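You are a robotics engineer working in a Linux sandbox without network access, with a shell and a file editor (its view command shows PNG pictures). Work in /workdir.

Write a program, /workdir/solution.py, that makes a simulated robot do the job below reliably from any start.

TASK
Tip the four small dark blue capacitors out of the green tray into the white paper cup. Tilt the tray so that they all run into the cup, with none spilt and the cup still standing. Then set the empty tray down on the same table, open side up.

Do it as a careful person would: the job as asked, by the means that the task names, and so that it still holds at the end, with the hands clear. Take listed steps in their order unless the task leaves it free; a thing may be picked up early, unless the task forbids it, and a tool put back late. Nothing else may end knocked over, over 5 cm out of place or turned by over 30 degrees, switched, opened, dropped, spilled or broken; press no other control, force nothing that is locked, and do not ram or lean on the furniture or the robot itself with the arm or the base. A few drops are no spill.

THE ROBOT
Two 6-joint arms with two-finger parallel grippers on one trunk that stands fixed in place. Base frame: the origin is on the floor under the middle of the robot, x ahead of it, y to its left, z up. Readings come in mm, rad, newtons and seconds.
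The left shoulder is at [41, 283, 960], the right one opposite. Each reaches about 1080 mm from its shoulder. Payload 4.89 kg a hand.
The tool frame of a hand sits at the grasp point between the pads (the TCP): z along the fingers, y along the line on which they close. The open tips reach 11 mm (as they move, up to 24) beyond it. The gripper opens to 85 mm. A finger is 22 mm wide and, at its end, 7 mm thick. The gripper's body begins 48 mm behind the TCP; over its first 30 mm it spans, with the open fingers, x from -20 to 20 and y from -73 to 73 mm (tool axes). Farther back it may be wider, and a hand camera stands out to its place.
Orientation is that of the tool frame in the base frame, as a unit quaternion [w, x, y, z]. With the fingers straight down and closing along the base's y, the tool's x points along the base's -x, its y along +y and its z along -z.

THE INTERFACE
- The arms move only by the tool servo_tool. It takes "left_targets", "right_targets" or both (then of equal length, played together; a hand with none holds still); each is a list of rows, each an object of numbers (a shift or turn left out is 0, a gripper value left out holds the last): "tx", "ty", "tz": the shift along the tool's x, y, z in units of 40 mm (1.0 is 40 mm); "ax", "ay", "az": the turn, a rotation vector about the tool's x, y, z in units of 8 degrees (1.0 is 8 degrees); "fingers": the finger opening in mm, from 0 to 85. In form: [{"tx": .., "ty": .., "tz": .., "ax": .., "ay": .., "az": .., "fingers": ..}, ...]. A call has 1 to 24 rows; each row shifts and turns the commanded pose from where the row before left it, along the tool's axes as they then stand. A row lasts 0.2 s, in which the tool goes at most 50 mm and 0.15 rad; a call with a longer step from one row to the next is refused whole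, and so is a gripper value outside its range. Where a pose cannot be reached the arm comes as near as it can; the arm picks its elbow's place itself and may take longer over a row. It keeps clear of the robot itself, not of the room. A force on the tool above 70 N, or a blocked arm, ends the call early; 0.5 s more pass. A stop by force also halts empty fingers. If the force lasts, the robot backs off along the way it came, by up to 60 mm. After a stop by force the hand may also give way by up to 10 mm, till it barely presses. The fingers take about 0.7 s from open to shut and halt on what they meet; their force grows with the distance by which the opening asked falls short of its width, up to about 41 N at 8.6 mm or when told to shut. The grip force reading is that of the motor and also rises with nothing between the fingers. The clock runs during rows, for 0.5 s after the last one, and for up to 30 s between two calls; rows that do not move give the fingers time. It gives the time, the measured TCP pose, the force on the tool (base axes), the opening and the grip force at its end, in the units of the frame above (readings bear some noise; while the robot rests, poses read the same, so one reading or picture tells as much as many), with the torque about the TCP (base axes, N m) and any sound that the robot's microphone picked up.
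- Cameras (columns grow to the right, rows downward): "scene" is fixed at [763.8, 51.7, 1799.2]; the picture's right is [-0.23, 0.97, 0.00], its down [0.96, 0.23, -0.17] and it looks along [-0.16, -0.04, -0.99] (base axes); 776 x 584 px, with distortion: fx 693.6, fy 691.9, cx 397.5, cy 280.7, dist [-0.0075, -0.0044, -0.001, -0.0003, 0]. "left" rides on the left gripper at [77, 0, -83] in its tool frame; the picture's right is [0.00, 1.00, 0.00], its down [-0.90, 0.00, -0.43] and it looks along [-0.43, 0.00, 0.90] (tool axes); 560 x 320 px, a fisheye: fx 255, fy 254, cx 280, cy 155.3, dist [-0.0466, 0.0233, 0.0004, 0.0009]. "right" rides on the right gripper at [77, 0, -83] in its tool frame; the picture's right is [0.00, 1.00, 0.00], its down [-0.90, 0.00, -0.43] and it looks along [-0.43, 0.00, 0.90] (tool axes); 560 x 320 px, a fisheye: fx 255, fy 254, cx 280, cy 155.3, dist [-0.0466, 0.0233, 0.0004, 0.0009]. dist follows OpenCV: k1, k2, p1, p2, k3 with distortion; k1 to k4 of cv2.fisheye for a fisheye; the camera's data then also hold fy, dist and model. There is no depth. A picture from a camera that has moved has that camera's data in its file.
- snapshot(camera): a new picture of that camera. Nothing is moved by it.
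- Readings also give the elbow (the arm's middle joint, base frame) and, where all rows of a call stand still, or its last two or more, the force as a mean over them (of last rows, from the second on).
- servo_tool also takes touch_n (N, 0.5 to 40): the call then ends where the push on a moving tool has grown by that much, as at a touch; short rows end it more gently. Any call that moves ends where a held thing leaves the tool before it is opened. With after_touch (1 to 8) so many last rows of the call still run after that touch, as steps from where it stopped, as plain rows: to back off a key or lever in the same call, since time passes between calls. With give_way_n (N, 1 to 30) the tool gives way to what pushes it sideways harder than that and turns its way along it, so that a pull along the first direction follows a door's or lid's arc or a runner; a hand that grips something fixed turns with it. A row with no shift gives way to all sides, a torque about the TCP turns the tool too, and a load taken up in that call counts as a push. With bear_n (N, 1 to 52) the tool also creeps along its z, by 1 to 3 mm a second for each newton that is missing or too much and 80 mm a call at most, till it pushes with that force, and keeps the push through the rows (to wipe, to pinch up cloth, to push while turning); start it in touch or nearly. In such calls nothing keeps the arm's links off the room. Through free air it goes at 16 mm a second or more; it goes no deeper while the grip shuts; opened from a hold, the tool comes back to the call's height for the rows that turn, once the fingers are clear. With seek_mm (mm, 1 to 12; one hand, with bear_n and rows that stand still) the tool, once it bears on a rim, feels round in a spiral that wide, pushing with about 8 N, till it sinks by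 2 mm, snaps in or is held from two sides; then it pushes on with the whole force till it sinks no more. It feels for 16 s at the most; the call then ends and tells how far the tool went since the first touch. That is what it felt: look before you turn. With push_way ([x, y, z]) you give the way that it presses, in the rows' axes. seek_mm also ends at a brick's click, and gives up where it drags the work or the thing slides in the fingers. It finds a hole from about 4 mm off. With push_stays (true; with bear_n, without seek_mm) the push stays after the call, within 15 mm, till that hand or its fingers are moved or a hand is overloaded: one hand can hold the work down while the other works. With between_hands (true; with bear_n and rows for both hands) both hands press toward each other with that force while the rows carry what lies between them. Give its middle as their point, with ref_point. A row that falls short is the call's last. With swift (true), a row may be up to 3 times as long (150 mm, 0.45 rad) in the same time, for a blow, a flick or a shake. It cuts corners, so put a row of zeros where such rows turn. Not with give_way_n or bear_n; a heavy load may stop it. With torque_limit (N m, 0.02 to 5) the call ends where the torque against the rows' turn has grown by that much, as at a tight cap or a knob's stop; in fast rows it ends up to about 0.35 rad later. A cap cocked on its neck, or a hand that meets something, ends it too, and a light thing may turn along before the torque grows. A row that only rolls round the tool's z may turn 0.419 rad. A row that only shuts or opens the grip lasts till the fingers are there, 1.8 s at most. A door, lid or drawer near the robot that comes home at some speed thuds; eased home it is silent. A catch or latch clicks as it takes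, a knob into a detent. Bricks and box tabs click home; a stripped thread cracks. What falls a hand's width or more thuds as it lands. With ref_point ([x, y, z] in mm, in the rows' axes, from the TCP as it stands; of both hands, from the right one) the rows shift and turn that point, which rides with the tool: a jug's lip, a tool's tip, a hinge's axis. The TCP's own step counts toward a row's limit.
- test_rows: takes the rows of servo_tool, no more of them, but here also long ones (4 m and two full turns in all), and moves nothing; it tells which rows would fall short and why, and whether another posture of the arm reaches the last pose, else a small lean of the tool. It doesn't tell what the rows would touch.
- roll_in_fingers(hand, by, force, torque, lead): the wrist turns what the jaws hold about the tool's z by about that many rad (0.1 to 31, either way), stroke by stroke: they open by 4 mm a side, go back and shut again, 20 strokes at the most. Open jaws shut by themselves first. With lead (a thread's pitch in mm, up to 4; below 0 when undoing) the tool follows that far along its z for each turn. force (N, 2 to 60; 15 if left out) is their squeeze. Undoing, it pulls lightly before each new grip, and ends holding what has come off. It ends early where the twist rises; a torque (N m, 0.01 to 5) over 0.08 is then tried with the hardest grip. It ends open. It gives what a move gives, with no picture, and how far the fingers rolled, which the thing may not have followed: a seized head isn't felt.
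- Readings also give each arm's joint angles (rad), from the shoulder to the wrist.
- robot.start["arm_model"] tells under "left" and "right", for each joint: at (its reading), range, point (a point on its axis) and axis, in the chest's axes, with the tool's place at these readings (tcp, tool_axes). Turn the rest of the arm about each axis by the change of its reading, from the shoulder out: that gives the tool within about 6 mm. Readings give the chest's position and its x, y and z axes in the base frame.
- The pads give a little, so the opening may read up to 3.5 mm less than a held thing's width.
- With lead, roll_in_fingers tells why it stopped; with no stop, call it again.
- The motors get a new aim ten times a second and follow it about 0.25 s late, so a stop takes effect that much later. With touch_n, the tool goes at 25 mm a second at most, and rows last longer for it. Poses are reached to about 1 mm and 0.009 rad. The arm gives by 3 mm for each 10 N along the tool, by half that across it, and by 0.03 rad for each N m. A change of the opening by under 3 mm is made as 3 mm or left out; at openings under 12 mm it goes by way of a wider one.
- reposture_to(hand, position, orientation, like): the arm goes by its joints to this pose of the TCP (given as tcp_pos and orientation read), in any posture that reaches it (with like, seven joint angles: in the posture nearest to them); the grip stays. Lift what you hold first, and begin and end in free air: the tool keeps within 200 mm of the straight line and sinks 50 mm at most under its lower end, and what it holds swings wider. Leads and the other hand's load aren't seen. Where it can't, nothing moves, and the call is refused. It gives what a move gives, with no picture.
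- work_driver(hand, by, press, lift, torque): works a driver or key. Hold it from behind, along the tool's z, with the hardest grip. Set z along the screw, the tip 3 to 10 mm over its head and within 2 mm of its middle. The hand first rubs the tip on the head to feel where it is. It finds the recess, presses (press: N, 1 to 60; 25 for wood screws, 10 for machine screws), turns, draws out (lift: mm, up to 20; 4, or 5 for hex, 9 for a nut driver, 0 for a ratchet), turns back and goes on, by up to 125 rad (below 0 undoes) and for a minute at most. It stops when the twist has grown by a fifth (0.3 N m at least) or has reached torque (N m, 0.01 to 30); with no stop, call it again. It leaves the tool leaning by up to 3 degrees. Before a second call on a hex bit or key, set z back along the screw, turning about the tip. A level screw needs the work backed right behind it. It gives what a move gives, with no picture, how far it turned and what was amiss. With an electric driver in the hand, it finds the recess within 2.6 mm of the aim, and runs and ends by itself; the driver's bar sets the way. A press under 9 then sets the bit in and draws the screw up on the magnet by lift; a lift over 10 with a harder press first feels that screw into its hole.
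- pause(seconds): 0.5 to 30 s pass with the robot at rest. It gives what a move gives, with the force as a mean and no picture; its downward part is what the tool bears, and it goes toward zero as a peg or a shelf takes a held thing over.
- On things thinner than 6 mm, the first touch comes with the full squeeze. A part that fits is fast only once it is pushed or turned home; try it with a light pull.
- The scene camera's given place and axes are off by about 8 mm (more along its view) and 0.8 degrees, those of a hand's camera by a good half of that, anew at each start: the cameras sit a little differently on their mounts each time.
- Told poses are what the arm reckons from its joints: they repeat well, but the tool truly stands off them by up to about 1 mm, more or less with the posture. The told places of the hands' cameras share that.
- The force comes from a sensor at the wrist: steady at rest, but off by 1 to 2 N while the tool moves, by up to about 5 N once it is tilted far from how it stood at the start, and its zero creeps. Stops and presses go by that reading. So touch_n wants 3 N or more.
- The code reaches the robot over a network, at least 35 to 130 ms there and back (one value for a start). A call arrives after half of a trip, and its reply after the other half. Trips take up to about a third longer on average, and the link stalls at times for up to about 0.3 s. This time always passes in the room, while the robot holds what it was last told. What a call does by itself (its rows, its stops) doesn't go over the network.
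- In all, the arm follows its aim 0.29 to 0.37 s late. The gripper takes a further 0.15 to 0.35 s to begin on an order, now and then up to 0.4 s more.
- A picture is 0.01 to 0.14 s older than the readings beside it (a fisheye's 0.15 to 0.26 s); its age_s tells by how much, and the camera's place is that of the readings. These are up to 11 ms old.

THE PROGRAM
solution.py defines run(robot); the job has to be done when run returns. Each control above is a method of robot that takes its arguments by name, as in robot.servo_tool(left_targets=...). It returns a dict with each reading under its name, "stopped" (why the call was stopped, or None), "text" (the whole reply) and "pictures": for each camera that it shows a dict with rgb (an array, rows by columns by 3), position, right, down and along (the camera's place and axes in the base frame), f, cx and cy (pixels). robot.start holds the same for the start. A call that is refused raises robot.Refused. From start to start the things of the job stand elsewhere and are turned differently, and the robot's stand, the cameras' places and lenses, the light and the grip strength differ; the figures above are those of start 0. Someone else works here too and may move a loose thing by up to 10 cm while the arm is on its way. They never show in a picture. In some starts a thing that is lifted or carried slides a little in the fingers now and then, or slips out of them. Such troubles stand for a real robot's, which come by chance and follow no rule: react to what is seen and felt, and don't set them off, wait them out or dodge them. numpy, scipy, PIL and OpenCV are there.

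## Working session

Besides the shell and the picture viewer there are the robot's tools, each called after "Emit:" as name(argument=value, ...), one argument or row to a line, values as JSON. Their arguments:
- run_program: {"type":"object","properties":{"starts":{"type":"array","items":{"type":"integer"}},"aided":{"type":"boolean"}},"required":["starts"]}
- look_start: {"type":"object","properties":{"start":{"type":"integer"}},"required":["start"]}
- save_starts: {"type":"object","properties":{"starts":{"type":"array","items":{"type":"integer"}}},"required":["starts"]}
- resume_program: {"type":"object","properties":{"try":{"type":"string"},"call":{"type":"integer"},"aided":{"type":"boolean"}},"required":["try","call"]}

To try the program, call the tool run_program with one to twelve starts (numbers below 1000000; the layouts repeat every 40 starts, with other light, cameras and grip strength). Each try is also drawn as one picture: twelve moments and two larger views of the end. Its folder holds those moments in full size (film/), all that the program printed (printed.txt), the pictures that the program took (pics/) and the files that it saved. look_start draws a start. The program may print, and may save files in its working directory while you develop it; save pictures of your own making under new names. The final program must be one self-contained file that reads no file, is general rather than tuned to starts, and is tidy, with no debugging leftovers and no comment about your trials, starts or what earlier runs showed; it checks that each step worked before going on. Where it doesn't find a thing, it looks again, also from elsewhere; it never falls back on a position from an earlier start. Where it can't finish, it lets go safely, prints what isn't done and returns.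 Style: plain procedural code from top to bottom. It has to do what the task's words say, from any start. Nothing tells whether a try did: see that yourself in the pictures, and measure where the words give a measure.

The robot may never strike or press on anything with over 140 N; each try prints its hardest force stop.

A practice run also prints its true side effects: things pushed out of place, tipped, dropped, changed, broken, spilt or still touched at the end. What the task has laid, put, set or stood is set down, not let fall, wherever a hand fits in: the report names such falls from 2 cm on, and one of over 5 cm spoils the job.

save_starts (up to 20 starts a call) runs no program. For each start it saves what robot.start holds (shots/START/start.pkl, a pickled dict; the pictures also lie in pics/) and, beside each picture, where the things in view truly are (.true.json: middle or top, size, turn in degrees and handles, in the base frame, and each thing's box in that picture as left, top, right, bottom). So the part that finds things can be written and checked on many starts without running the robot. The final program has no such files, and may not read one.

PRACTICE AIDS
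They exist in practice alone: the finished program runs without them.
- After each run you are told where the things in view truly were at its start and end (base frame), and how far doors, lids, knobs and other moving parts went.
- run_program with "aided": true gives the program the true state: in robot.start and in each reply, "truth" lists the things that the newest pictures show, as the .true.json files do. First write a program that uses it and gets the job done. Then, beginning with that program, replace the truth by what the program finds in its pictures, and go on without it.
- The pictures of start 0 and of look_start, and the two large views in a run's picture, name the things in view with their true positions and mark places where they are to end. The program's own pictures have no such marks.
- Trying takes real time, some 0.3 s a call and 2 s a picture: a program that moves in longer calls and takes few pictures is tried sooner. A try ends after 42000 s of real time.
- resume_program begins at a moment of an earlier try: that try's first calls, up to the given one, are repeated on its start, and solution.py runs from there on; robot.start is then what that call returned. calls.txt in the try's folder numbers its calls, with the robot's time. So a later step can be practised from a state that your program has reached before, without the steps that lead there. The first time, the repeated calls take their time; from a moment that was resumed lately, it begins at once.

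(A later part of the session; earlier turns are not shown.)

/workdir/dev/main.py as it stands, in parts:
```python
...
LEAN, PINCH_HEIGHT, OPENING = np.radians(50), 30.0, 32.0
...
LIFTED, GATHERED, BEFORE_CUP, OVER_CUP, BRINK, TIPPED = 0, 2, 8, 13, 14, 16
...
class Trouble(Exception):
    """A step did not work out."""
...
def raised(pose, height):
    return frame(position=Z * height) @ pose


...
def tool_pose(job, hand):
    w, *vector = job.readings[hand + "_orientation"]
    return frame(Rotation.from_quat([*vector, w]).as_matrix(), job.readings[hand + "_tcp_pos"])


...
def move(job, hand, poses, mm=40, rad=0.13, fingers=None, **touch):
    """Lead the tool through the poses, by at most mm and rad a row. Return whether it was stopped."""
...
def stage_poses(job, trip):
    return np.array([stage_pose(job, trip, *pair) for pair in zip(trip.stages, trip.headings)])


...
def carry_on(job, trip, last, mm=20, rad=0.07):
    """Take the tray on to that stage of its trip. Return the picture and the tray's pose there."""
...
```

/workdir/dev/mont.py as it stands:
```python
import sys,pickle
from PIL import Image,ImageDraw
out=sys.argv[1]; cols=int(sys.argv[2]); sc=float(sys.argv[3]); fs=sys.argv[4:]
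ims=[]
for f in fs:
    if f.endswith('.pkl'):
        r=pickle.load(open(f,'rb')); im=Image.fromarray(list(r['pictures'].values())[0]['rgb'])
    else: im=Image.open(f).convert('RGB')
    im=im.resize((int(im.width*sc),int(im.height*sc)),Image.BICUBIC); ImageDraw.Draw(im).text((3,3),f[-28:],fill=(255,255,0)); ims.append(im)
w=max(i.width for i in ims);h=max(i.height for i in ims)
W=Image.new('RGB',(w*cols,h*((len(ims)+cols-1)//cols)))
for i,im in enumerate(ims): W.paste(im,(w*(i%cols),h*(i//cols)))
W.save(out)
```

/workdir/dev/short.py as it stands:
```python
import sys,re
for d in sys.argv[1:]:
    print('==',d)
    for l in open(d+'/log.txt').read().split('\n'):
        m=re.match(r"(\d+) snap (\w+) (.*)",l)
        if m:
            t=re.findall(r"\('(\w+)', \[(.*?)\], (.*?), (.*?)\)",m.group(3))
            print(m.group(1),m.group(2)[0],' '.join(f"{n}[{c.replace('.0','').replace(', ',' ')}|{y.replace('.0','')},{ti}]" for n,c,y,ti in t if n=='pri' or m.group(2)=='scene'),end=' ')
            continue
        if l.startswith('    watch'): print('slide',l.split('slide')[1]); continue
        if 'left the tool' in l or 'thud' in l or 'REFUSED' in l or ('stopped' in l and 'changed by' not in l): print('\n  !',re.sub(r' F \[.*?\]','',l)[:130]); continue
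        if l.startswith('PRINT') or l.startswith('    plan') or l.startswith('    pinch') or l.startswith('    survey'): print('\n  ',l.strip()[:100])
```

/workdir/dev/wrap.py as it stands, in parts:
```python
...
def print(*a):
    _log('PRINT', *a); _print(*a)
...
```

Emit:
run_program(
  starts=[85,86,88,89,90,91,92,93],
  aided=true,
)

```text
start 85: the program ran to its end; ended at 67 s after 39 calls; force stops 0; side effects: none; picture: runs/012_start85/film.png
truly, at the start (base frame, mm): print tray middle [860.0, 170.0, 755.0], turned -90.0 degrees; paper cup middle [879.0, -51.0, 786.0], turned 177.0 degrees; capacitor middle [860.0, 150.0, 755.0], turned 180.0 degrees; capacitor middle [860.0, 190.0, 755.0], turned 180.0 degrees; capacitor middle [880.0, 170.0, 755.0], turned 180.0 degrees; capacitor middle [840.0, 170.0, 755.0], turned 180.0 degrees; third wall-side table top top [1095.0, 583.0, 740.0], turned -89.0 degrees
truly, at the end (base frame, mm): print tray middle [858.0, 170.0, 755.0], turned -90.0 degrees; paper cup middle [875.0, -51.0, 786.0], turned 179.0 degrees; capacitor middle [864.0, -60.0, 752.0], turned 35.0 degrees; capacitor middle [877.0, -39.0, 752.0], turned 139.0 degrees; capacitor middle [887.0, -48.0, 752.0], turned 140.0 degrees; capacitor middle [882.0, -66.0, 757.0], turned -40.0 degrees; third wall-side table top top [1095.0, 583.0, 740.0], turned -89.0 degrees
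aim off right left [ 0.7 -0.7  0. ]
Done.

start 86: the program ran to its end; ended at 131 s after 78 calls; force stops 0; side effects: capacitor on the floor; picture: runs/012_start86/film.png
truly, at the start (base frame, mm): print tray middle [760.0, 220.0, 755.0], turned -90.0 degrees; paper cup middle [779.0, -1.0, 786.0], turned 177.0 degrees; capacitor middle [760.0, 200.0, 755.0], turned 180.0 degrees; capacitor middle [760.0, 240.0, 755.0], turned 180.0 degrees; capacitor middle [780.0, 220.0, 755.0], turned 180.0 degrees; capacitor middle [740.0, 220.0, 755.0], turned 180.0 degrees; third wall-side table top top [995.0, 634.0, 740.0], turned -89.0 degrees
truly, at the end (base frame, mm): print tray middle [774.0, 226.0, 755.0], turned -91.0 degrees; paper cup middle [770.0, -9.0, 786.0], turned 177.0 degrees; capacitor middle [786.0, -12.0, 752.0], turned 171.0 degrees; capacitor middle [632.0, -70.0, 7.0], turned -63.0 degrees; capacitor middle [770.0, -14.0, 752.0], turned -24.0 degrees; third wall-side table top top [995.0, 634.0, 740.0], turned -89.0 degrees
Looking again: the tray has left the fingers.
aim off ahead left [ 0.7 -0.7  0. ]
Looking again: the tray has left the fingers.
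Done.

start 88: the program ran to its end; ended at 71 s after 39 calls; force stops 0; side effects: none; picture: runs/012_start88/film.png
truly, at the start (base frame, mm): print tray middle [710.0, 120.0, 755.0], turned -90.0 degrees; paper cup middle [729.0, -101.0, 786.0], turned 177.0 degrees; capacitor middle [710.0, 100.0, 755.0], turned 180.0 degrees; capacitor middle [710.0, 140.0, 755.0], turned 180.0 degrees; capacitor middle [730.0, 120.0, 755.0], turned 180.0 degrees; capacitor middle [690.0, 120.0, 755.0], turned 180.0 degrees; third wall-side table top top [945.0, 534.0, 740.0], turned -89.0 degrees
truly, at the end (base frame, mm): print tray middle [714.0, 120.0, 755.0], turned -90.0 degrees; paper cup middle [723.0, -106.0, 786.0], turned 177.0 degrees; capacitor middle [712.0, -113.0, 757.0], turned 81.0 degrees; capacitor middle [737.0, -114.0, 757.0], turned 37.0 degrees; capacitor middle [725.0, -121.0, 757.0], turned 67.0 degrees; third wall-side table top top [945.0, 534.0, 740.0], turned -89.0 degrees
aim off left left [ 0.7 -0.7  0. ]
Done.

start 89: the program ran to its end; ended at 71 s after 39 calls; force stops 0; side effects: none; picture: runs/012_start89/film.png
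truly, at the start (base frame, mm): print tray middle [710.0, 20.0, 755.0], turned -90.0 degrees; paper cup middle [729.0, -201.0, 786.0], turned 177.0 degrees; capacitor middle [710.0, 0.0, 755.0], turned 180.0 degrees; capacitor middle [710.0, 40.0, 755.0], turned 180.0 degrees; capacitor middle [730.0, 20.0, 755.0], turned 180.0 degrees; capacitor middle [690.0, 20.0, 755.0], turned 180.0 degrees; third wall-side table top top [945.0, 434.0, 740.0], turned -89.0 degrees
truly, at the end (base frame, mm): print tray middle [715.0, 23.0, 755.0], turned -90.0 degrees; paper cup middle [724.0, -200.0, 786.0], turned 177.0 degrees; capacitor middle [712.0, -192.0, 757.0], turned 55.0 degrees; capacitor middle [722.0, -185.0, 757.0], turned 144.0 degrees; capacitor middle [733.0, -197.0, 752.0], turned 126.0 degrees; capacitor middle [718.0, -211.0, 752.0], turned 56.0 degrees; third wall-side table top top [945.0, 434.0, 740.0], turned -89.0 degrees
aim off right left [ 0.7 -0.7  0. ]
Done.

start 90: the program ran to its end; ended at 65 s after 39 calls; force stops 0; side effects: none; picture: runs/012_start90/film.png
truly, at the start (base frame, mm): print tray middle [760.0, 170.0, 755.0], turned -90.0 degrees; paper cup middle [779.0, -51.0, 786.0], turned 177.0 degrees; capacitor middle [760.0, 150.0, 755.0], turned 180.0 degrees; capacitor middle [760.0, 190.0, 755.0], turned 180.0 degrees; capacitor middle [780.0, 170.0, 755.0], turned 180.0 degrees; capacitor middle [740.0, 170.0, 755.0], turned 180.0 degrees; third wall-side table top top [995.0, 584.0, 740.0], turned -89.0 degrees
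truly, at the end (base frame, mm): print tray middle [760.0, 165.0, 755.0], turned -90.0 degrees; paper cup middle [776.0, -52.0, 786.0], turned 176.0 degrees; capacitor middle [773.0, -36.0, 757.0], turned 134.0 degrees; capacitor middle [789.0, -64.0, 757.0], turned 140.0 degrees; capacitor middle [788.0, -48.0, 752.0], turned 107.0 degrees; capacitor middle [770.0, -54.0, 757.0], turned 155.0 degrees; third wall-side table top top [995.0, 584.0, 740.0], turned -89.0 degrees
aim off ahead left [ 0.7 -0.7  0. ]
Done.

start 91: the program ran to its end; ended at 121 s after 77 calls; force stops 0; side effects: none; picture: runs/012_start91/film.png
truly, at the start (base frame, mm): print tray middle [760.0, 170.0, 755.0], turned -90.0 degrees; paper cup middle [779.0, -50.0, 786.0], turned 177.0 degrees; capacitor middle [760.0, 150.0, 755.0], turned -180.0 degrees; capacitor middle [760.0, 190.0, 755.0], turned -180.0 degrees; capacitor middle [780.0, 170.0, 755.0], turned -180.0 degrees; capacitor middle [740.0, 170.0, 755.0], turned -180.0 degrees; third wall-side table top top [995.0, 584.0, 740.0], turned -89.0 degrees
truly, at the end (base frame, mm): print tray middle [758.0, 168.0, 755.0], turned -93.0 degrees; paper cup middle [774.0, -56.0, 786.0], turned 180.0 degrees; capacitor middle [788.0, -50.0, 752.0], turned -149.0 degrees; capacitor middle [763.0, -68.0, 758.0], turned -73.0 degrees; capacitor middle [782.0, -65.0, 752.0], turned 32.0 degrees; capacitor middle [761.0, -52.0, 752.0], turned 133.0 degrees; third wall-side table top top [995.0, 584.0, 740.0], turned -89.0 degrees
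Putting the tray down: the tray has slid too far in the fingers.
aim off back left [ 0.7 -0.7  0. ]
Looking again: the tray has left the fingers.
Done.

start 92: the program ran to its end; ended at 69 s after 39 calls; force stops 0; side effects: none; picture: runs/012_start92/film.png
truly, at the start (base frame, mm): print tray middle [760.0, 170.0, 755.0], turned -90.0 degrees; paper cup middle [779.0, -51.0, 786.0], turned 177.0 degrees; capacitor middle [760.0, 150.0, 755.0], turned 180.0 degrees; capacitor middle [760.0, 190.0, 755.0], turned 180.0 degrees; capacitor middle [780.0, 170.0, 755.0], turned 180.0 degrees; capacitor middle [740.0, 170.0, 755.0], turned 180.0 degrees; third wall-side table top top [995.0, 584.0, 740.0], turned -89.0 degrees
truly, at the end (base frame, mm): print tray middle [764.0, 171.0, 755.0], turned -90.0 degrees; paper cup middle [777.0, -52.0, 786.0], turned 177.0 degrees; capacitor middle [766.0, -42.0, 752.0], turned -48.0 degrees; capacitor middle [789.0, -64.0, 757.0], turned 38.0 degrees; capacitor middle [774.0, -63.0, 752.0], turned -151.0 degrees; capacitor middle [788.0, -42.0, 752.0], turned -146.0 degrees; third wall-side table top top [995.0, 584.0, 740.0], turned -89.0 degrees
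aim off left left [ 0.7 -0.7  0. ]
Done.

start 93: the program ran to its end; ended at 67 s after 39 calls; force stops 0; side effects: none; picture: runs/012_start93/film.png
truly, at the start (base frame, mm): print tray middle [710.0, 120.0, 755.0], turned -90.0 degrees; paper cup middle [729.0, -101.0, 786.0], turned 177.0 degrees; capacitor middle [710.0, 100.0, 755.0], turned 180.0 degrees; capacitor middle [710.0, 140.0, 755.0], turned 180.0 degrees; capacitor middle [730.0, 120.0, 755.0], turned 180.0 degrees; capacitor middle [690.0, 120.0, 755.0], turned 180.0 degrees; third wall-side table top top [945.0, 534.0, 740.0], turned -89.0 degrees
truly, at the end (base frame, mm): print tray middle [714.0, 121.0, 755.0], turned -90.0 degrees; paper cup middle [727.0, -101.0, 786.0], turned 178.0 degrees; capacitor middle [717.0, -96.0, 757.0], turned 80.0 degrees; capacitor middle [735.0, -113.0, 752.0], turned -75.0 degrees; capacitor middle [716.0, -112.0, 759.0], turned 145.0 degrees; capacitor middle [730.0, -100.0, 757.0], turned 76.0 degrees; third wall-side table top top [945.0, 534.0, 740.0], turned -89.0 degrees
aim off right left [ 0.7 -0.7  0. ]
Done.
```

```bash
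cd /workdir; python3 dev/short.py runs/012_start86 | head -60; grep -n "find_cup\|load_seen" runs/012_start86/log.txt
```

```text
== runs/012_start86
3 s pri[760 220 755|-90,0] pap[779 -1 786|177,0] 
   survey load 564 strays []

   plan_trip ('left', True, np.float64(0.4), array([ 0. , 63.5, 30. ]), array([-90., -90., -90., -90., 
6 l pri[760 220 755|-90,0] 8 l pri[760 220 755|-90,0] 13 l pri[765 220 755|-91,0] 15 l pri[765 225 774|-90,1] slide  [ 1.1  0.2 -0.2] [-0.6 -0.6 -0.3]
16 s pri[765 225 774|-90,1] pap[779 -1 786|177,0] 
  ! 17 servo left 15 t 25.2 [826.9, 227.2, 820.6] w 0.0 20.3  stopped in row 6 (left hand): the held thing left the tool; the commande

   PRINT Looking again: the tray has left the fingers.
23 s pri[769 225 755|-91,0] pap[779 -1 786|177,0] 
   survey load 815 strays []

   plan_trip ('left', True, np.float64(0.3), array([ 0. , 63.5, 30. ]), array([-91., -91., -91., -91., 
26 l pri[769 225 755|-91,0] 28 l pri[769 225 755|-91,0] 33 l pri[769 226 755|-91,0] 35 l pri[770 226 774|-90,1] slide  [ 1.2  0.3 -0.4] [-0.6 -0.6 -0.3]
36 s pri[770 226 774|-90,1] pap[779 -1 786|177,0] 38 l pri[770 224 822|-86,30] slide  [ 1.7  0.2 -0.3] [-0.6 -0.6 -0.3]
40 l pri[873 102 902|-87,28] slide  [-0.3  0.3  6.4] [-0.6 -3.4 -0.3]
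42 l pri[812 36 937|-61,79] slide  [-4.3 -0.6 12.2] [ -0.6 -10.9   0. ]

   PRINT aim off ahead left [ 0.7 -0.7  0. ]
44 l pri[793 26 942|-51,85] slide  [-4.1 -0.6 11.9] [ -0.9 -11.1  -0.1]
46 l pri[776 6 940|-39,99] slide  [-5.5 -0.1 12.2] [ -0.8 -13.1   0.3]

  ! 47 servo left 24 t 76.2 [731.5, -86.6, 958.4] w 3.2 20.5 thud 
49 l pri[740 -24 931|-16,126] slide  [-6.4 -0.3 11.8] [ -0.9 -12.6  -0.1]

  ! 51 servo left 18 t 86.8 [826.7, 226.0, 830.3] w 0.0 20.3  stopped in row 15 (left hand): the held thing left the tool; the command

   PRINT Looking again: the tray has left the fingers.
57 s pri[786 224 755|-91,0] pap[770 -9 786|177,0] 
   survey load 0 strays []

   plan_trip ('right', False, np.float64(0.1), array([  0. , -78.5,  30. ]), array([-1., -1., -1., -1.,
60 r pri[786 224 755|-91,0] 62 r pri[786 224 755|-91,0] 67 r pri[786 225 755|-91,0] 69 r pri[787 224 785|-91,1] slide  [-0.9 -0.2  1.3] [0.  0.1 0. ]
71 r pri[773 227 786|-91,0] slide  [-0.5 -0.2  1.4] [0.2 0.  0.1]
74 r pri[774 226 755|-91,0] slide  [ 0.2 -0.1  0.2] [0.3 0.2 0.2]
78 s pri[774 226 755|-91,0] pap[770 -9 786|177,0] 
   survey load 0 strays []

   PRINT Done.
5:    find_cup [775.8   1.  820.4]
24:    find_cup [780.6   5.8 832.1]
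34:    find_cup [781.    6.  832.1]
53:    find_cup [775.5   0.7 832.1]
60:    find_cup [776.1   5.1 832.1]
61:    load_seen (1292, array([-24. ,  12.4, -16. ]))
65:    find_cup [774.7   2.9 832.1]
66:    load_seen (1358, array([-24.1,  13.4, -16. ]))
78:    load_seen (185, array([ -8.1, 119.5, -16. ]))
89:    find_cup [767.2  -7.1 832.1]
119:    find_cup [759.6  -8.1 832.1]
```

```bash
cd /workdir; python3 dev/mont.py dev/m.png 2 1.2 runs/012_start86/p042_left.pkl runs/012_start86/p044_left.pkl runs/012_start86/p046_left.pkl runs/012_start86/p049_left.pkl; python3 - <<'EOF'
import pickle
for n in (42,44,46,49):
    r=pickle.load(open('/workdir/runs/012_start86/p%03d_left.pkl'%n,'rb'))
    print(n,[(t['name'][:3],t['centre']) for t in r['truth'] if t['name'] in('capacitor','paper cup')])
EOF
sed -n 66,80p runs/012_start86/log.txt | cut -c1-200
```

```text
42 [('pap', [779.0, -1.0, 786.0]), ('cap', [820.0, 11.0, 861.0]), ('cap', [807.0, 16.0, 850.0]), ('cap', [796.0, 44.0, 876.0]), ('cap', [804.0, 30.0, 861.0])]
44 [('pap', [779.0, -1.0, 786.0]), ('cap', [808.0, 8.0, 866.0]), ('cap', [795.0, 13.0, 854.0]), ('cap', [781.0, 38.0, 881.0]), ('cap', [791.0, 26.0, 865.0])]
46 [('pap', [779.0, -1.0, 786.0]), ('cap', [803.0, -1.0, 864.0]), ('cap', [793.0, 7.0, 852.0]), ('cap', [774.0, 28.0, 880.0]), ('cap', [787.0, 18.0, 864.0])]
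49 [('pap', [770.0, -9.0, 786.0]), ('cap', [786.0, -12.0, 752.0]), ('cap', [756.0, -7.0, 762.0]), ('cap', [632.0, -70.0, 7.0]), ('cap', [770.0, -14.0, 752.0])]
    load_seen (1358, array([-24.1,  13.4, -16. ]))
PRINT aim off ahead left [ 0.7 -0.7  0. ]
43 servo left 3 t 67.8 [804.4, -17.7, 994.4] F [0.2, 0.1, -0.9] w 2.9 19.8  
44 snap left [('pri', [793.0, 26.0, 942.0], -51.0, 85), ('pap', [779.0, -1.0, 786.0], 177.0, 0)] 
    watch centre [792.3  27.8 944.7] slide [-4.1 -0.6 11.9] [ -0.9 -11.1  -0.1]
45 servo left 8 t 70.4 [776.1, -46.5, 985.7] F [0.4, 0.1, -0.8] w 3.2 19.9  
46 snap left [('pri', [776.0, 6.0, 940.0], -39.0, 99), ('pap', [779.0, -1.0, 786.0], 177.0, 0)] 
    watch centre [773.8   6.9 941.7] slide [-5.5 -0.1 12.2] [ -0.8 -13.1   0.3]
47 servo left 24 t 76.2 [731.5, -86.6, 958.4] F [0.6, -1.1, -0.3] w 3.2 20.5 thud 
48 servo left 2 t 77.4 [729.6, -88.4, 955.9] F [0.8, -1.5, -0.5] w 3.2 20.6  
49 snap left [('pri', [740.0, -24.0, 931.0], -16.0, 126), ('pap', [770.0, -9.0, 786.0], 177.0, 0)] 
    watch centre [738.4 -24.2 932.6] slide [-6.4 -0.3 11.8] [ -0.9 -12.6  -0.1]
    load_seen (185, array([ -8.1, 119.5, -16. ]))
50 servo left 24 t 83.2 [897.6, 105.0, 958.1] F [-0.1, 0.3, -0.9] w 2.9 20.4  
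51 servo left 18 t 86.8 [826.7, 226.0, 830.3] F [-0.4, -0.4, 0.7] w 0.0 20.3  stopped in row 15 (left hand): the held thing left the tool; the commanded pose is now the measured one
```

View /workdir/dev/m.png

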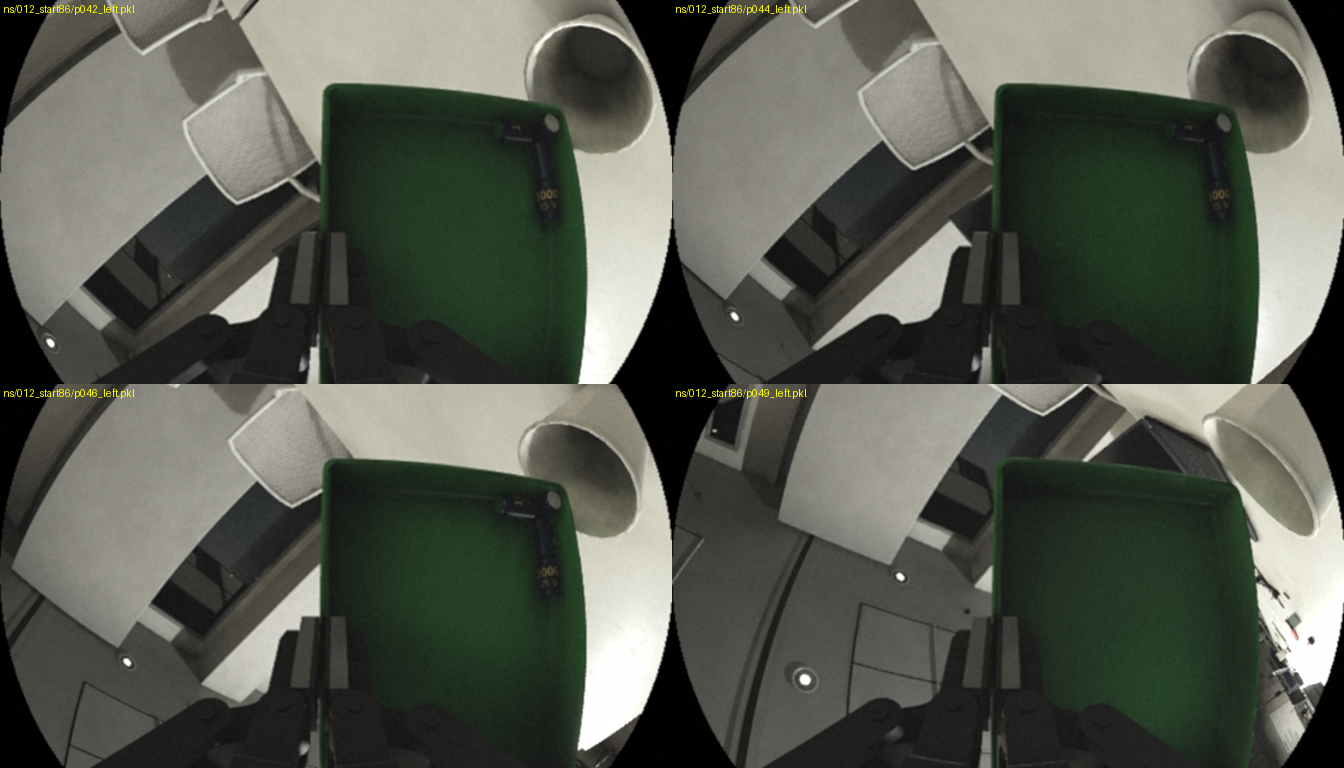

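```bash
cd /workdir/dev; cat > hack_drop.py <<'EOF'

# ==== dev hack: topple the capacitors by dropping the tray once ====
_dropped = []
_pour = pour
def pour(job, trip):
    if not _dropped:
        _dropped.append(1)
        carry_on(job, trip, LIFTED, mm=8)
        move(job, trip.hand, [raised(stage_poses(job, trip)[1], np.random.default_rng().uniform(0, 15)) @ trip.tool], mm=15, rad=0.1)
        move(job, trip.hand, [tool_pose(job, trip.hand)], fingers=OPENING)
        raise Trouble('dropped on purpose')
    _pour(job, trip)
EOF
cat > layout.py <<'EOF'
import sys,glob,pickle,numpy as np
np.set_printoptions(suppress=True,linewidth=220,precision=0)
for d in sys.argv[1:]:
    for f in sorted(glob.glob(d+'/p*.pkl')):
        r=pickle.load(open(f,'rb')); T=r.get('truth',[])
        g=lambda n:[t for t in T if t['name']==n]
        if g('print tray') and g('paper cup') and 92<g('print tray')[0]['tilt']<108 and 'scene' not in f:
            c=np.array(g('paper cup')[0]['centre']); t=np.array(g('print tray')[0]['centre'])
            h=list(r['pictures'])[0]; p=np.array(r['readings'][h+'_tcp_pos'])
            P=np.array([k['centre'] for k in g('capacitor')])-c
            print(f.split('/',1)[1][-24:],[tuple(int(v) for v in (q[0],q[1],q[2]-46)) for q in P],[int(k['tilt']) for k in g('capacitor')])
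EOF
cd ..; cat dev/main.py dev/wrap.py dev/hack_drop.py > solution.py
```

```text
(no output)
```

Emit:
run_program(
  starts=[94,95,96,97,98,99,120,121,122,123],
  aided=true,
)

```text
start 94: the program ran to its end; ended at 94 s after 55 calls; force stops 0; side effects: none; picture: runs/013_start94/film.png
truly, at the start (base frame, mm): print tray middle [760.0, 120.0, 755.0], turned -90.0 degrees; paper cup middle [779.0, -101.0, 786.0], turned 177.0 degrees; capacitor middle [760.0, 100.0, 755.0], turned 180.0 degrees; capacitor middle [760.0, 140.0, 755.0], turned 180.0 degrees; capacitor middle [780.0, 120.0, 755.0], turned 180.0 degrees; capacitor middle [740.0, 120.0, 755.0], turned 180.0 degrees; third wall-side table top top [995.0, 534.0, 740.0], turned -89.0 degrees
truly, at the end (base frame, mm): print tray middle [779.0, 127.0, 755.0], turned -92.0 degrees; paper cup middle [774.0, -103.0, 786.0], turned 179.0 degrees; capacitor middle [759.0, -99.0, 757.0], turned 122.0 degrees; capacitor middle [783.0, -112.0, 752.0], turned 89.0 degrees; capacitor middle [773.0, -86.0, 757.0], turned 52.0 degrees; capacitor middle [775.0, -99.0, 757.0], turned -106.0 degrees; third wall-side table top top [995.0, 534.0, 740.0], turned -89.0 degrees
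Looking again: dropped on purpose.
Done.

start 95: the program ran to its end; ended at 156 s after 95 calls; force stops 0; side effects: none; picture: runs/013_start95/film.png
truly, at the start (base frame, mm): print tray middle [760.0, 220.0, 755.0], turned -90.0 degrees; paper cup middle [779.0, 0.0, 786.0], turned 177.0 degrees; capacitor middle [760.0, 200.0, 755.0], turned -180.0 degrees; capacitor middle [760.0, 240.0, 755.0], turned -180.0 degrees; capacitor middle [780.0, 220.0, 755.0], turned -180.0 degrees; capacitor middle [740.0, 220.0, 755.0], turned -180.0 degrees; third wall-side table top top [995.0, 634.0, 740.0], turned -89.0 degrees
truly, at the end (base frame, mm): print tray middle [793.0, 225.0, 755.0], turned -92.0 degrees; paper cup middle [775.0, -10.0, 786.0], turned 173.0 degrees; capacitor middle [763.0, -15.0, 752.0], turned 98.0 degrees; capacitor middle [793.0, -11.0, 757.0], turned -30.0 degrees; capacitor middle [781.0, -17.0, 752.0], turned -172.0 degrees; capacitor middle [766.0, 3.0, 752.0], turned 130.0 degrees; third wall-side table top top [995.0, 634.0, 740.0], turned -89.0 degrees
truly, parts that move: laptop lid turns from 0 (shut) to 135 (open) degrees: 108 at the start, 108 to 108 on the way, 108 at the end
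Looking again: dropped on purpose.
Looking again: the tray has left the fingers.
Looking again: the tray has left the fingers.
Done.

start 96: the program ran to its end; ended at 150 s after 93 calls; force stops 0; side effects: none; picture: runs/013_start96/film.png
truly, at the start (base frame, mm): print tray middle [710.0, 170.0, 755.0], turned -90.0 degrees; paper cup middle [729.0, -51.0, 786.0], turned 177.0 degrees; capacitor middle [710.0, 150.0, 755.0], turned 180.0 degrees; capacitor middle [710.0, 190.0, 755.0], turned 180.0 degrees; capacitor middle [730.0, 170.0, 755.0], turned 180.0 degrees; capacitor middle [690.0, 170.0, 755.0], turned 180.0 degrees; third wall-side table top top [945.0, 584.0, 740.0], turned -89.0 degrees
truly, at the end (base frame, mm): print tray middle [709.0, 165.0, 755.0], turned -92.0 degrees; paper cup middle [728.0, -59.0, 786.0], turned -179.0 degrees; capacitor middle [746.0, -60.0, 757.0], turned 66.0 degrees; capacitor middle [723.0, -75.0, 756.0], turned 93.0 degrees; capacitor middle [714.0, -59.0, 757.0], turned 31.0 degrees; capacitor middle [734.0, -67.0, 752.0], turned 47.0 degrees; third wall-side table top top [945.0, 584.0, 740.0], turned -89.0 degrees
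Looking again: dropped on purpose.
Looking again: the tray has left the fingers.
Looking again: the tray has left the fingers.
Done.

start 97: the program ran to its end; ended at 130 s after 70 calls; force stops 0; side effects: none; picture: runs/013_start97/film.png
truly, at the start (base frame, mm): print tray middle [810.0, 70.0, 755.0], turned -90.0 degrees; paper cup middle [829.0, -151.0, 786.0], turned 177.0 degrees; capacitor middle [810.0, 50.0, 755.0], turned 180.0 degrees; capacitor middle [810.0, 90.0, 755.0], turned 180.0 degrees; capacitor middle [830.0, 70.0, 755.0], turned 180.0 degrees; capacitor middle [790.0, 70.0, 755.0], turned 180.0 degrees; third wall-side table top top [1045.0, 484.0, 740.0], turned -89.0 degrees
truly, at the end (base frame, mm): print tray middle [809.0, 77.0, 755.0], turned -93.0 degrees; paper cup middle [829.0, -153.0, 786.0], turned 177.0 degrees; capacitor middle [835.0, -166.0, 752.0], turned -76.0 degrees; capacitor middle [842.0, -145.0, 752.0], turned -152.0 degrees; capacitor middle [816.0, -154.0, 752.0], turned 22.0 degrees; capacitor middle [826.0, -142.0, 752.0], turned -159.0 degrees; third wall-side table top top [1045.0, 484.0, 740.0], turned -89.0 degrees
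truly, parts that move: laptop lid turns from 0 (shut) to 135 (open) degrees: 108 at the start, 108 to 108 on the way, 108 at the end
Looking again: dropped on purpose.
Not done: capacitors were spilt, and only those in sight were picked up.

start 98: the program ran to its end; ended at 124 s after 74 calls; force stops 0; side effects: none; picture: runs/013_start98/film.png
truly, at the start (base frame, mm): print tray middle [760.0, 20.0, 755.0], turned -90.0 degrees; paper cup middle [779.0, -201.0, 786.0], turned 177.0 degrees; capacitor middle [760.0, 0.0, 755.0], turned 180.0 degrees; capacitor middle [760.0, 40.0, 755.0], turned 180.0 degrees; capacitor middle [780.0, 20.0, 755.0], turned 180.0 degrees; capacitor middle [740.0, 20.0, 755.0], turned 180.0 degrees; third wall-side table top top [995.0, 434.0, 740.0], turned -89.0 degrees
truly, at the end (base frame, mm): print tray middle [766.0, 21.0, 755.0], turned -111.0 degrees; paper cup middle [774.0, -217.0, 786.0], turned 160.0 degrees; capacitor middle [760.0, -220.0, 761.0], turned 139.0 degrees; capacitor middle [768.0, -227.0, 752.0], turned -24.0 degrees; capacitor middle [765.0, -205.0, 752.0], turned 124.0 degrees; capacitor middle [786.0, -228.0, 752.0], turned -47.0 degrees; third wall-side table top top [995.0, 434.0, 740.0], turned -89.0 degrees
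Looking again: dropped on purpose.
Looking again: the tray has left the fingers.
Done.

start 99: the program ran to its end; ended at 93 s after 55 calls; force stops 0; side effects: none; picture: runs/013_start99/film.png
truly, at the start (base frame, mm): print tray middle [860.0, 170.0, 755.0], turned -90.0 degrees; paper cup middle [879.0, -51.0, 786.0], turned 177.0 degrees; capacitor middle [860.0, 150.0, 755.0], turned 180.0 degrees; capacitor middle [860.0, 190.0, 755.0], turned 180.0 degrees; capacitor middle [880.0, 170.0, 755.0], turned 180.0 degrees; capacitor middle [840.0, 170.0, 755.0], turned 180.0 degrees; third wall-side table top top [1095.0, 583.0, 740.0], turned -89.0 degrees
truly, at the end (base frame, mm): print tray middle [866.0, 173.0, 755.0], turned -92.0 degrees; paper cup middle [874.0, -51.0, 786.0], turned 176.0 degrees; capacitor middle [870.0, -63.0, 758.0], turned -29.0 degrees; capacitor middle [870.0, -38.0, 752.0], turned 89.0 degrees; capacitor middle [886.0, -59.0, 752.0], turned -28.0 degrees; capacitor middle [867.0, -51.0, 752.0], turned 89.0 degrees; third wall-side table top top [1095.0, 583.0, 740.0], turned -89.0 degrees
Looking again: dropped on purpose.
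Done.

start 120: the program ran to its end; ended at 92 s after 55 calls; force stops 0; side effects: none; picture: runs/013_start120/film.png
truly, at the start (base frame, mm): print tray middle [810.0, 220.0, 755.0], turned -90.0 degrees; paper cup middle [829.0, -1.0, 786.0], turned 177.0 degrees; capacitor middle [810.0, 200.0, 755.0], turned 180.0 degrees; capacitor middle [810.0, 240.0, 755.0], turned 180.0 degrees; capacitor middle [830.0, 220.0, 755.0], turned 180.0 degrees; capacitor middle [790.0, 220.0, 755.0], turned 180.0 degrees; third wall-side table top top [1045.0, 634.0, 740.0], turned -89.0 degrees
truly, at the end (base frame, mm): print tray middle [831.0, 226.0, 755.0], turned -92.0 degrees; paper cup middle [826.0, -8.0, 786.0], turned 179.0 degrees; capacitor middle [827.0, -23.0, 753.0], turned -79.0 degrees; capacitor middle [840.0, -3.0, 753.0], turned 32.0 degrees; capacitor middle [820.0, -10.0, 752.0], turned -76.0 degrees; capacitor middle [810.0, 0.0, 757.0], turned -97.0 degrees; third wall-side table top top [1045.0, 634.0, 740.0], turned -89.0 degrees
Looking again: dropped on purpose.
Done.

start 121: the program ran to its end; ended at 97 s after 55 calls; force stops 0; side effects: none; picture: runs/013_start121/film.png
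truly, at the start (base frame, mm): print tray middle [810.0, 170.0, 755.0], turned -90.0 degrees; paper cup middle [829.0, -50.0, 786.0], turned 177.0 degrees; capacitor middle [810.0, 150.0, 755.0], turned -180.0 degrees; capacitor middle [810.0, 190.0, 755.0], turned -180.0 degrees; capacitor middle [830.0, 170.0, 755.0], turned -180.0 degrees; capacitor middle [790.0, 170.0, 755.0], turned -180.0 degrees; third wall-side table top top [1045.0, 584.0, 740.0], turned -89.0 degrees
truly, at the end (base frame, mm): print tray middle [822.0, 176.0, 755.0], turned -91.0 degrees; paper cup middle [821.0, -52.0, 786.0], turned 174.0 degrees; capacitor middle [814.0, -40.0, 752.0], turned 101.0 degrees; capacitor middle [832.0, -46.0, 752.0], turned 150.0 degrees; capacitor middle [810.0, -66.0, 760.0], turned -123.0 degrees; capacitor middle [825.0, -62.0, 752.0], turned 58.0 degrees; third wall-side table top top [1045.0, 584.0, 740.0], turned -89.0 degrees
Looking again: dropped on purpose.
Done.

start 122: the program ran to its end; ended at 193 s after 104 calls; force stops 0; side effects: none; picture: runs/013_start122/film.png
truly, at the start (base frame, mm): print tray middle [860.0, 120.0, 755.0], turned -90.0 degrees; paper cup middle [879.0, -101.0, 786.0], turned 177.0 degrees; capacitor middle [860.0, 100.0, 755.0], turned 180.0 degrees; capacitor middle [860.0, 140.0, 755.0], turned 180.0 degrees; capacitor middle [880.0, 120.0, 755.0], turned 180.0 degrees; capacitor middle [840.0, 120.0, 755.0], turned 180.0 degrees; third wall-side table top top [1095.0, 533.0, 740.0], turned -89.0 degrees
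truly, at the end (base frame, mm): print tray middle [878.0, 113.0, 755.0], turned -92.0 degrees; paper cup middle [880.0, -105.0, 786.0], turned 175.0 degrees; capacitor middle [838.0, -170.0, 747.0], turned -13.0 degrees; capacitor middle [887.0, -116.0, 752.0], turned -73.0 degrees; capacitor middle [887.0, -97.0, 752.0], turned 69.0 degrees; capacitor middle [865.0, -99.0, 757.0], turned -96.0 degrees; third wall-side table top top [1095.0, 533.0, 740.0], turned -89.0 degrees
Looking again: dropped on purpose.
Putting the tray down: the cup is not seen beside the tray.
Looking again: no capacitor lies where one seemed to.
Looking again: no capacitor lies where one seemed to.
Looking again: no capacitor lies where one seemed to.
Not done: something lies spilt on the table.

start 123: the program ran to its end; ended at 94 s after 55 calls; force stops 0; side effects: none; picture: runs/013_start123/film.png
truly, at the start (base frame, mm): print tray middle [710.0, 20.0, 755.0], turned -90.0 degrees; paper cup middle [729.0, -201.0, 786.0], turned 177.0 degrees; capacitor middle [710.0, 0.0, 755.0], turned 180.0 degrees; capacitor middle [710.0, 40.0, 755.0], turned 180.0 degrees; capacitor middle [730.0, 20.0, 755.0], turned 180.0 degrees; capacitor middle [690.0, 20.0, 755.0], turned 180.0 degrees; third wall-side table top top [945.0, 434.0, 740.0], turned -89.0 degrees
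truly, at the end (base frame, mm): print tray middle [734.0, 21.0, 755.0], turned -93.0 degrees; paper cup middle [721.0, -204.0, 786.0], turned 175.0 degrees; capacitor middle [718.0, -207.0, 752.0], turned -86.0 degrees; capacitor middle [734.0, -195.0, 753.0], turned 33.0 degrees; capacitor middle [712.0, -196.0, 759.0], turned -8.0 degrees; capacitor middle [729.0, -219.0, 757.0], turned -4.0 degrees; third wall-side table top top [945.0, 434.0, 740.0], turned -89.0 degrees
Looking again: dropped on purpose.
Done.
```

```bash
cd /workdir; python3 dev/layout.py runs/013*; python3 dev/short.py runs/013_start97 runs/013_start122 | cut -c1-260 | grep -v '^$'
```

```text
3_start120/p042_left.pkl [(20, 25, 22), (11, 35, 44), (34, 12, 41), (19, 29, 35)] [101, 123, 46, 57]
3_start121/p042_left.pkl [(22, 24, 30), (11, 35, 38), (37, -4, 60), (29, 10, 45)] [46, 134, 134, 134]
3_start122/p091_left.pkl [(-41, -69, -85), (21, 24, 31), (24, 11, 36), (23, 14, 48)] [90, 135, 79, 104]
3_start123/p042_left.pkl [(33, 1, 39), (12, 35, 55), (22, 23, 39), (26, 11, 26)] [133, 135, 45, 80]
13_start94/p042_left.pkl [(21, 25, 20), (15, 32, 29), (25, 17, 29), (35, 8, 42)] [100, 100, 100, 134]
13_start95/p082_left.pkl [(30, 19, 21), (11, 33, 52), (18, 28, 37), (4, 39, 61)] [135, 134, 135, 46]
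3_start96/p042_right.pkl [(-8, 32, 36), (5, 37, 25), (20, 32, 33), (-20, 37, 49)] [80, 134, 134, 134]
3_start97/p057_right.pkl [(9, 33, 27), (24, 24, 52), (-6, 36, 36), (16, 28, 43)] [45, 133, 133, 133]
3_start98/p042_right.pkl [(10, 31, 34), (34, 14, 62), (27, 20, 47), (-7, 37, 42)] [161, 135, 47, 135]
13_start99/p042_left.pkl [(21, 22, 24), (15, 33, 37), (34, 5, 45), (26, 19, 36)] [101, 135, 133, 45]
== runs/013_start97
3 s pri[810 70 755|-90,0] pap[829 -151 786|177,0] 
   survey load 428 strays []
   plan_trip ('right', True, np.float64(0.5), array([ 0. , 78.5, 30. ]), array([  0.,   0.,   0.,   0.,
6 r pri[810 70 755|-90,0] 8 r pri[810 70 755|-90,0] 13 r pri[809 66 755|-91,0] 15 r pri[811 67 774|-89,0] slide  [ 0.9 -0.  -0.5] [-0.3 -0.2 -0.1]
   PRINT Looking again: dropped on purpose.
21 s pri[807 76 755|-92,0] pap[829 -151 786|177,0] 
   survey load 654 strays [[1026.0, 171.0]]
   plan_pick ('left', np.float64(1.5), '[1018.   178.9  766.6] [136.9 -56.7  63.9]')
24 l pri[807 76 755|-92,0] 36 s pri[807 76 755|-92,0] pap[829 -151 786|177,0] 
   survey load 867 strays []
   plan_trip ('right', True, np.float64(0.5), array([ 0. , 78.5, 30. ]), array([ -2.,  -2.,  -9.,  -9.,
39 r pri[807 76 755|-92,0] 41 r pri[807 76 755|-92,0] 46 r pri[807 77 755|-92,0] 48 r pri[807 76 774|-92,0] slide  [ 0.7 -0.  -0.6] [-0.4 -0.5 -0.3]
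49 s pri[807 76 774|-92,0] pap[829 -151 786|177,0] 51 r pri[808 77 822|-103,30] slide  [0.1 0.1 0.1] [-0.3 -0.1 -0.1]
53 r pri[807 -11 909|-126,30] slide  [-0.2  0.3 -0. ] [-0.1  0.1 -0.1]
55 r pri[846 -106 944|168,84] slide  [-0.9  0.5 -0.2] [ 0.1  0.3 -0. ]
57 r pri[838 -138 943|152,100] slide  [-0.4  0.4 -0.7] [ 0.1 -0.3 -0.1]
60 r pri[824 -181 933|131,126] slide  [-1.3  0.5 -0.7] [ 0.2  1.3 -0.1]
63 r pri[804 79 755|-92,0] slide  [ 1.6  0.4 19.2] [-0.5  0.8 -0.4]
66 r pri[809 77 755|-93,0] slide  [ 1.3  0.5 19.5] [-0.6  0.7 -0.8]
70 s pri[809 77 755|-93,0] pap[829 -153 786|177,0] 
   survey load 0 strays []
   PRINT Not done: capacitors were spilt, and only those in sight were picked up.
== runs/013_start122
3 s pri[860 120 755|-90,0] pap[879 -101 786|177,0] 
   survey load 420 strays []
   plan_trip ('left', True, np.float64(0.9), array([ 0. , 63.5, 30. ]), array([ -90.,  -90.,  -90.,  -8
6 l pri[860 120 755|-90,0] 8 l pri[860 120 755|-90,0] 13 l pri[863 119 755|-89,0] 15 l pri[863 119 774|-90,0] slide  [ 0.6 -0.   0.1] [-0.3 -0.1 -0.1]
   PRINT Looking again: dropped on purpose.
21 s pri[874 118 755|-92,0] pap[879 -101 786|177,0] 
   survey load 784 strays []
   plan_trip ('right', True, np.float64(4.7), array([-25. ,  78.5,  30. ]), array([ -2.,  13.,  13.,  1
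24 r pri[874 118 755|-92,0] 26 r pri[874 118 755|-92,0] 31 r pri[874 113 755|-92,0] 33 r pri[878 112 775|-92,1] slide  [0.2 0.2 0.5] [-0.2 -0.4  0.1]
34 s pri[878 112 775|-92,1] pap[879 -101 786|177,0] 36 r pri[878 112 824|-81,30] slide  [-0.   0.2  0.7] [-0.3 -0.5  0.1]
  ! 37 servo right 13 t 60.9 [790.5, 114.8, 958.8] w 3.2 31.8 thud 
38 r pri[791 51 901|-103,34] slide  [-4.8  0.2  7.8] [-0.3  4.7  0.1]
   PRINT Putting the tray down: the cup is not seen beside the tray.
40 r pri[879 114 769|-92,4] slide  [-7.5  0.5 10.9] [-0.9  8.5 -0.4]
43 r pri[878 113 755|-92,0] slide  [-7.6  0.5 10.9] [-0.8  8.6 -0.4]
47 s pri[878 113 755|-92,0] pap[879 -101 786|177,0] 
   survey load 439 strays [[824.0, -141.0]]
   plan_pick ('right', np.float64(1.2), '[ 820.9 -151.4  766. ] [-111.7  -85.7  -52.1]')
50 r pri[878 113 755|-92,0] 
   PRINT Looking again: no capacitor lies where one seemed to.
54 s pri[878 113 755|-92,0] pap[879 -101 786|177,0] 
   survey load 426 strays [[824.0, -141.0]]
   plan_pick ('right', np.float64(1.8), '[ 823.8 -140.8  768.5] [-128.8  -98.8  -28.6]')
57 r pri[878 113 755|-92,0] 
   PRINT Looking again: no capacitor lies where one seemed to.
61 s pri[878 113 755|-92,0] pap[879 -101 786|177,0] 
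   survey load 432 strays [[824.0, -141.0]]
   plan_pick ('right', np.float64(2.6), '[ 815.7 -148.5  766. ] [-136.9  -56.7  -63.9]')
64 r pri[878 113 755|-92,0] 
   PRINT Looking again: no capacitor lies where one seemed to.
68 s pri[878 113 755|-92,0] pap[879 -101 786|177,0] 
   survey load 441 strays [[824.0, -141.0]]
   plan_pick None
   plan_trip ('left', True, np.float64(1.5), array([ 0. , 63.5, 30. ]), array([ -92.,  -92.,  -92.,  -8
71 l pri[878 113 755|-92,0] 73 l pri[878 113 755|-92,0] 78 l pri[878 112 755|-92,0] 80 l pri[878 112 774|-92,0] slide  [ 0.2 -0.  -0.4] [-0.4 -0.2 -0.2]
81 s pri[878 112 774|-92,0] pap[879 -101 786|177,0] 83 l pri[877 113 825|-81,30] slide  [ 0.9 -0.3 -0.1] [-0.7 -0.3 -0.2]
85 l pri[892 70 912|-58,30] slide  [ 0.8 -0.4  0.2] [-0.5  0.  -0.1]
87 l pri[908 41 912|-58,30] slide  [ 0.8 -0.3  0. ] [-0.7 -0.1 -0. ]
89 l pri[909 -61 948|-60,84] slide  [ 1.4 -0.5  1.2] [-0.9 -0.8 -0. ]
91 l pri[881 -84 947|-44,100] slide  [ 1.  -0.8  1.3] [-0.9 -0.7  0.1]
94 l pri[842 -110 935|-23,126] slide  [ 0.9 -0.7  0.9] [-0.8 -0.3  0.1]
97 l pri[877 111 775|-93,0] slide  [-0.2  0.3  0.3] [-0.2 -0.2 -0.1]
100 l pri[878 113 755|-92,0] slide  [0.2 0.1 0.4] [-0.3  0.1 -0. ]
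104 s pri[878 113 755|-92,0] pap[880 -105 786|175,0] 
   survey load 0 strays [[824.0, -140.0]]
   plan_pick None
   PRINT Not done: something lies spilt on the table.
```

```bash
cd /workdir; grep -n "find_cup\|calibrate\|snap scene" runs/013_start122/log.txt | cut -c1-330; python3 dev/mont.py dev/m.png 2 1.0 runs/013_start122/p036_right.pkl runs/013_start122/p038_right.pkl runs/013_start122/p047_scene.pkl runs/013_start122/p050_right.pkl
```

```text
3:3 snap scene [('pri', [860.0, 120.0, 755.0], -90.0, 0), ('pap', [879.0, -101.0, 786.0], 177.0, 0)] [[860, 100, 755], [860, 140, 755], [880, 120, 755], [840, 120, 755]]
5:    find_cup [863.7 -71.8 829.9]
19:    calibrate table 739.6 scene [0. 0. 0.] shift [ 3.1  0.  -4.4] pinch [ 2.1 63.5 30. ]
29:21 snap scene [('pri', [874.0, 118.0, 755.0], -92.0, 0), ('pap', [879.0, -101.0, 786.0], 177.0, 0)] [[869, 76, 751], [927, 158, 750], [906, 106, 751], [835, 136, 751]]
31:    find_cup [863.7 -71.9 831.6]
45:    calibrate table 739.6 scene [0. 0. 0.] shift [-5.4  0.  -9.5] pinch [-21.5  78.5  30. ]
49:34 snap scene [('pri', [878.0, 112.0, 775.0], -92.0, 1), ('pap', [879.0, -101.0, 786.0], 177.0, 0)] [[858, 56, 770], [931, 154, 772], [910, 103, 771], [835, 132, 770]]
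50:    find_cup [863.1 -72.4 831.6]
57:    find_cup None
69:47 snap scene [('pri', [878.0, 113.0, 755.0], -92.0, 0), ('pap', [879.0, -101.0, 786.0], 177.0, 0)] [[838, -170, 747], [932, 67, 750], [918, 40, 755], [931, 45, 750]]
71:    find_cup [864.  -71.8 831.6]
81:54 snap scene [('pri', [878.0, 113.0, 755.0], -92.0, 0), ('pap', [879.0, -101.0, 786.0], 177.0, 0)] [[838, -170, 747], [932, 67, 750], [918, 40, 755], [931, 45, 750]]
83:    find_cup [864.1 -71.9 831.6]
93:61 snap scene [('pri', [878.0, 113.0, 755.0], -92.0, 0), ('pap', [879.0, -101.0, 786.0], 177.0, 0)] [[838, -170, 747], [932, 67, 750], [918, 40, 755], [931, 45, 750]]
95:    find_cup [864.1 -71.8 831.6]
105:68 snap scene [('pri', [878.0, 113.0, 755.0], -92.0, 0), ('pap', [879.0, -101.0, 786.0], 177.0, 0)] [[838, -170, 747], [932, 67, 750], [918, 40, 755], [931, 45, 750]]
107:    find_cup [864.1 -71.9 831.6]
122:    calibrate table 739.6 scene [0. 0. 0.] shift [ 3.1  0.  -4.4] pinch [-0.9 63.5 30. ]
126:81 snap scene [('pri', [878.0, 112.0, 774.0], -92.0, 0), ('pap', [879.0, -101.0, 786.0], 177.0, 0)] [[838, -170, 747], [928, 66, 770], [918, 40, 774], [931, 44, 770]]
127:    find_cup [863.9 -72.1 831.6]
134:    find_cup [ 881.4 -101.7  831.6]
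139:    find_cup [ 882.6 -100.4  831.6]
144:    find_cup [ 879.6 -104.8  831.6]
165:104 snap scene [('pri', [878.0, 113.0, 755.0], -92.0, 0), ('pap', [880.0, -105.0, 786.0], 175.0, 0)] [[838, -170, 747], [887, -116, 752], [887, -97, 752], [865, -99, 757]]
167:    find_cup [864.5 -76.2 831.6]
```

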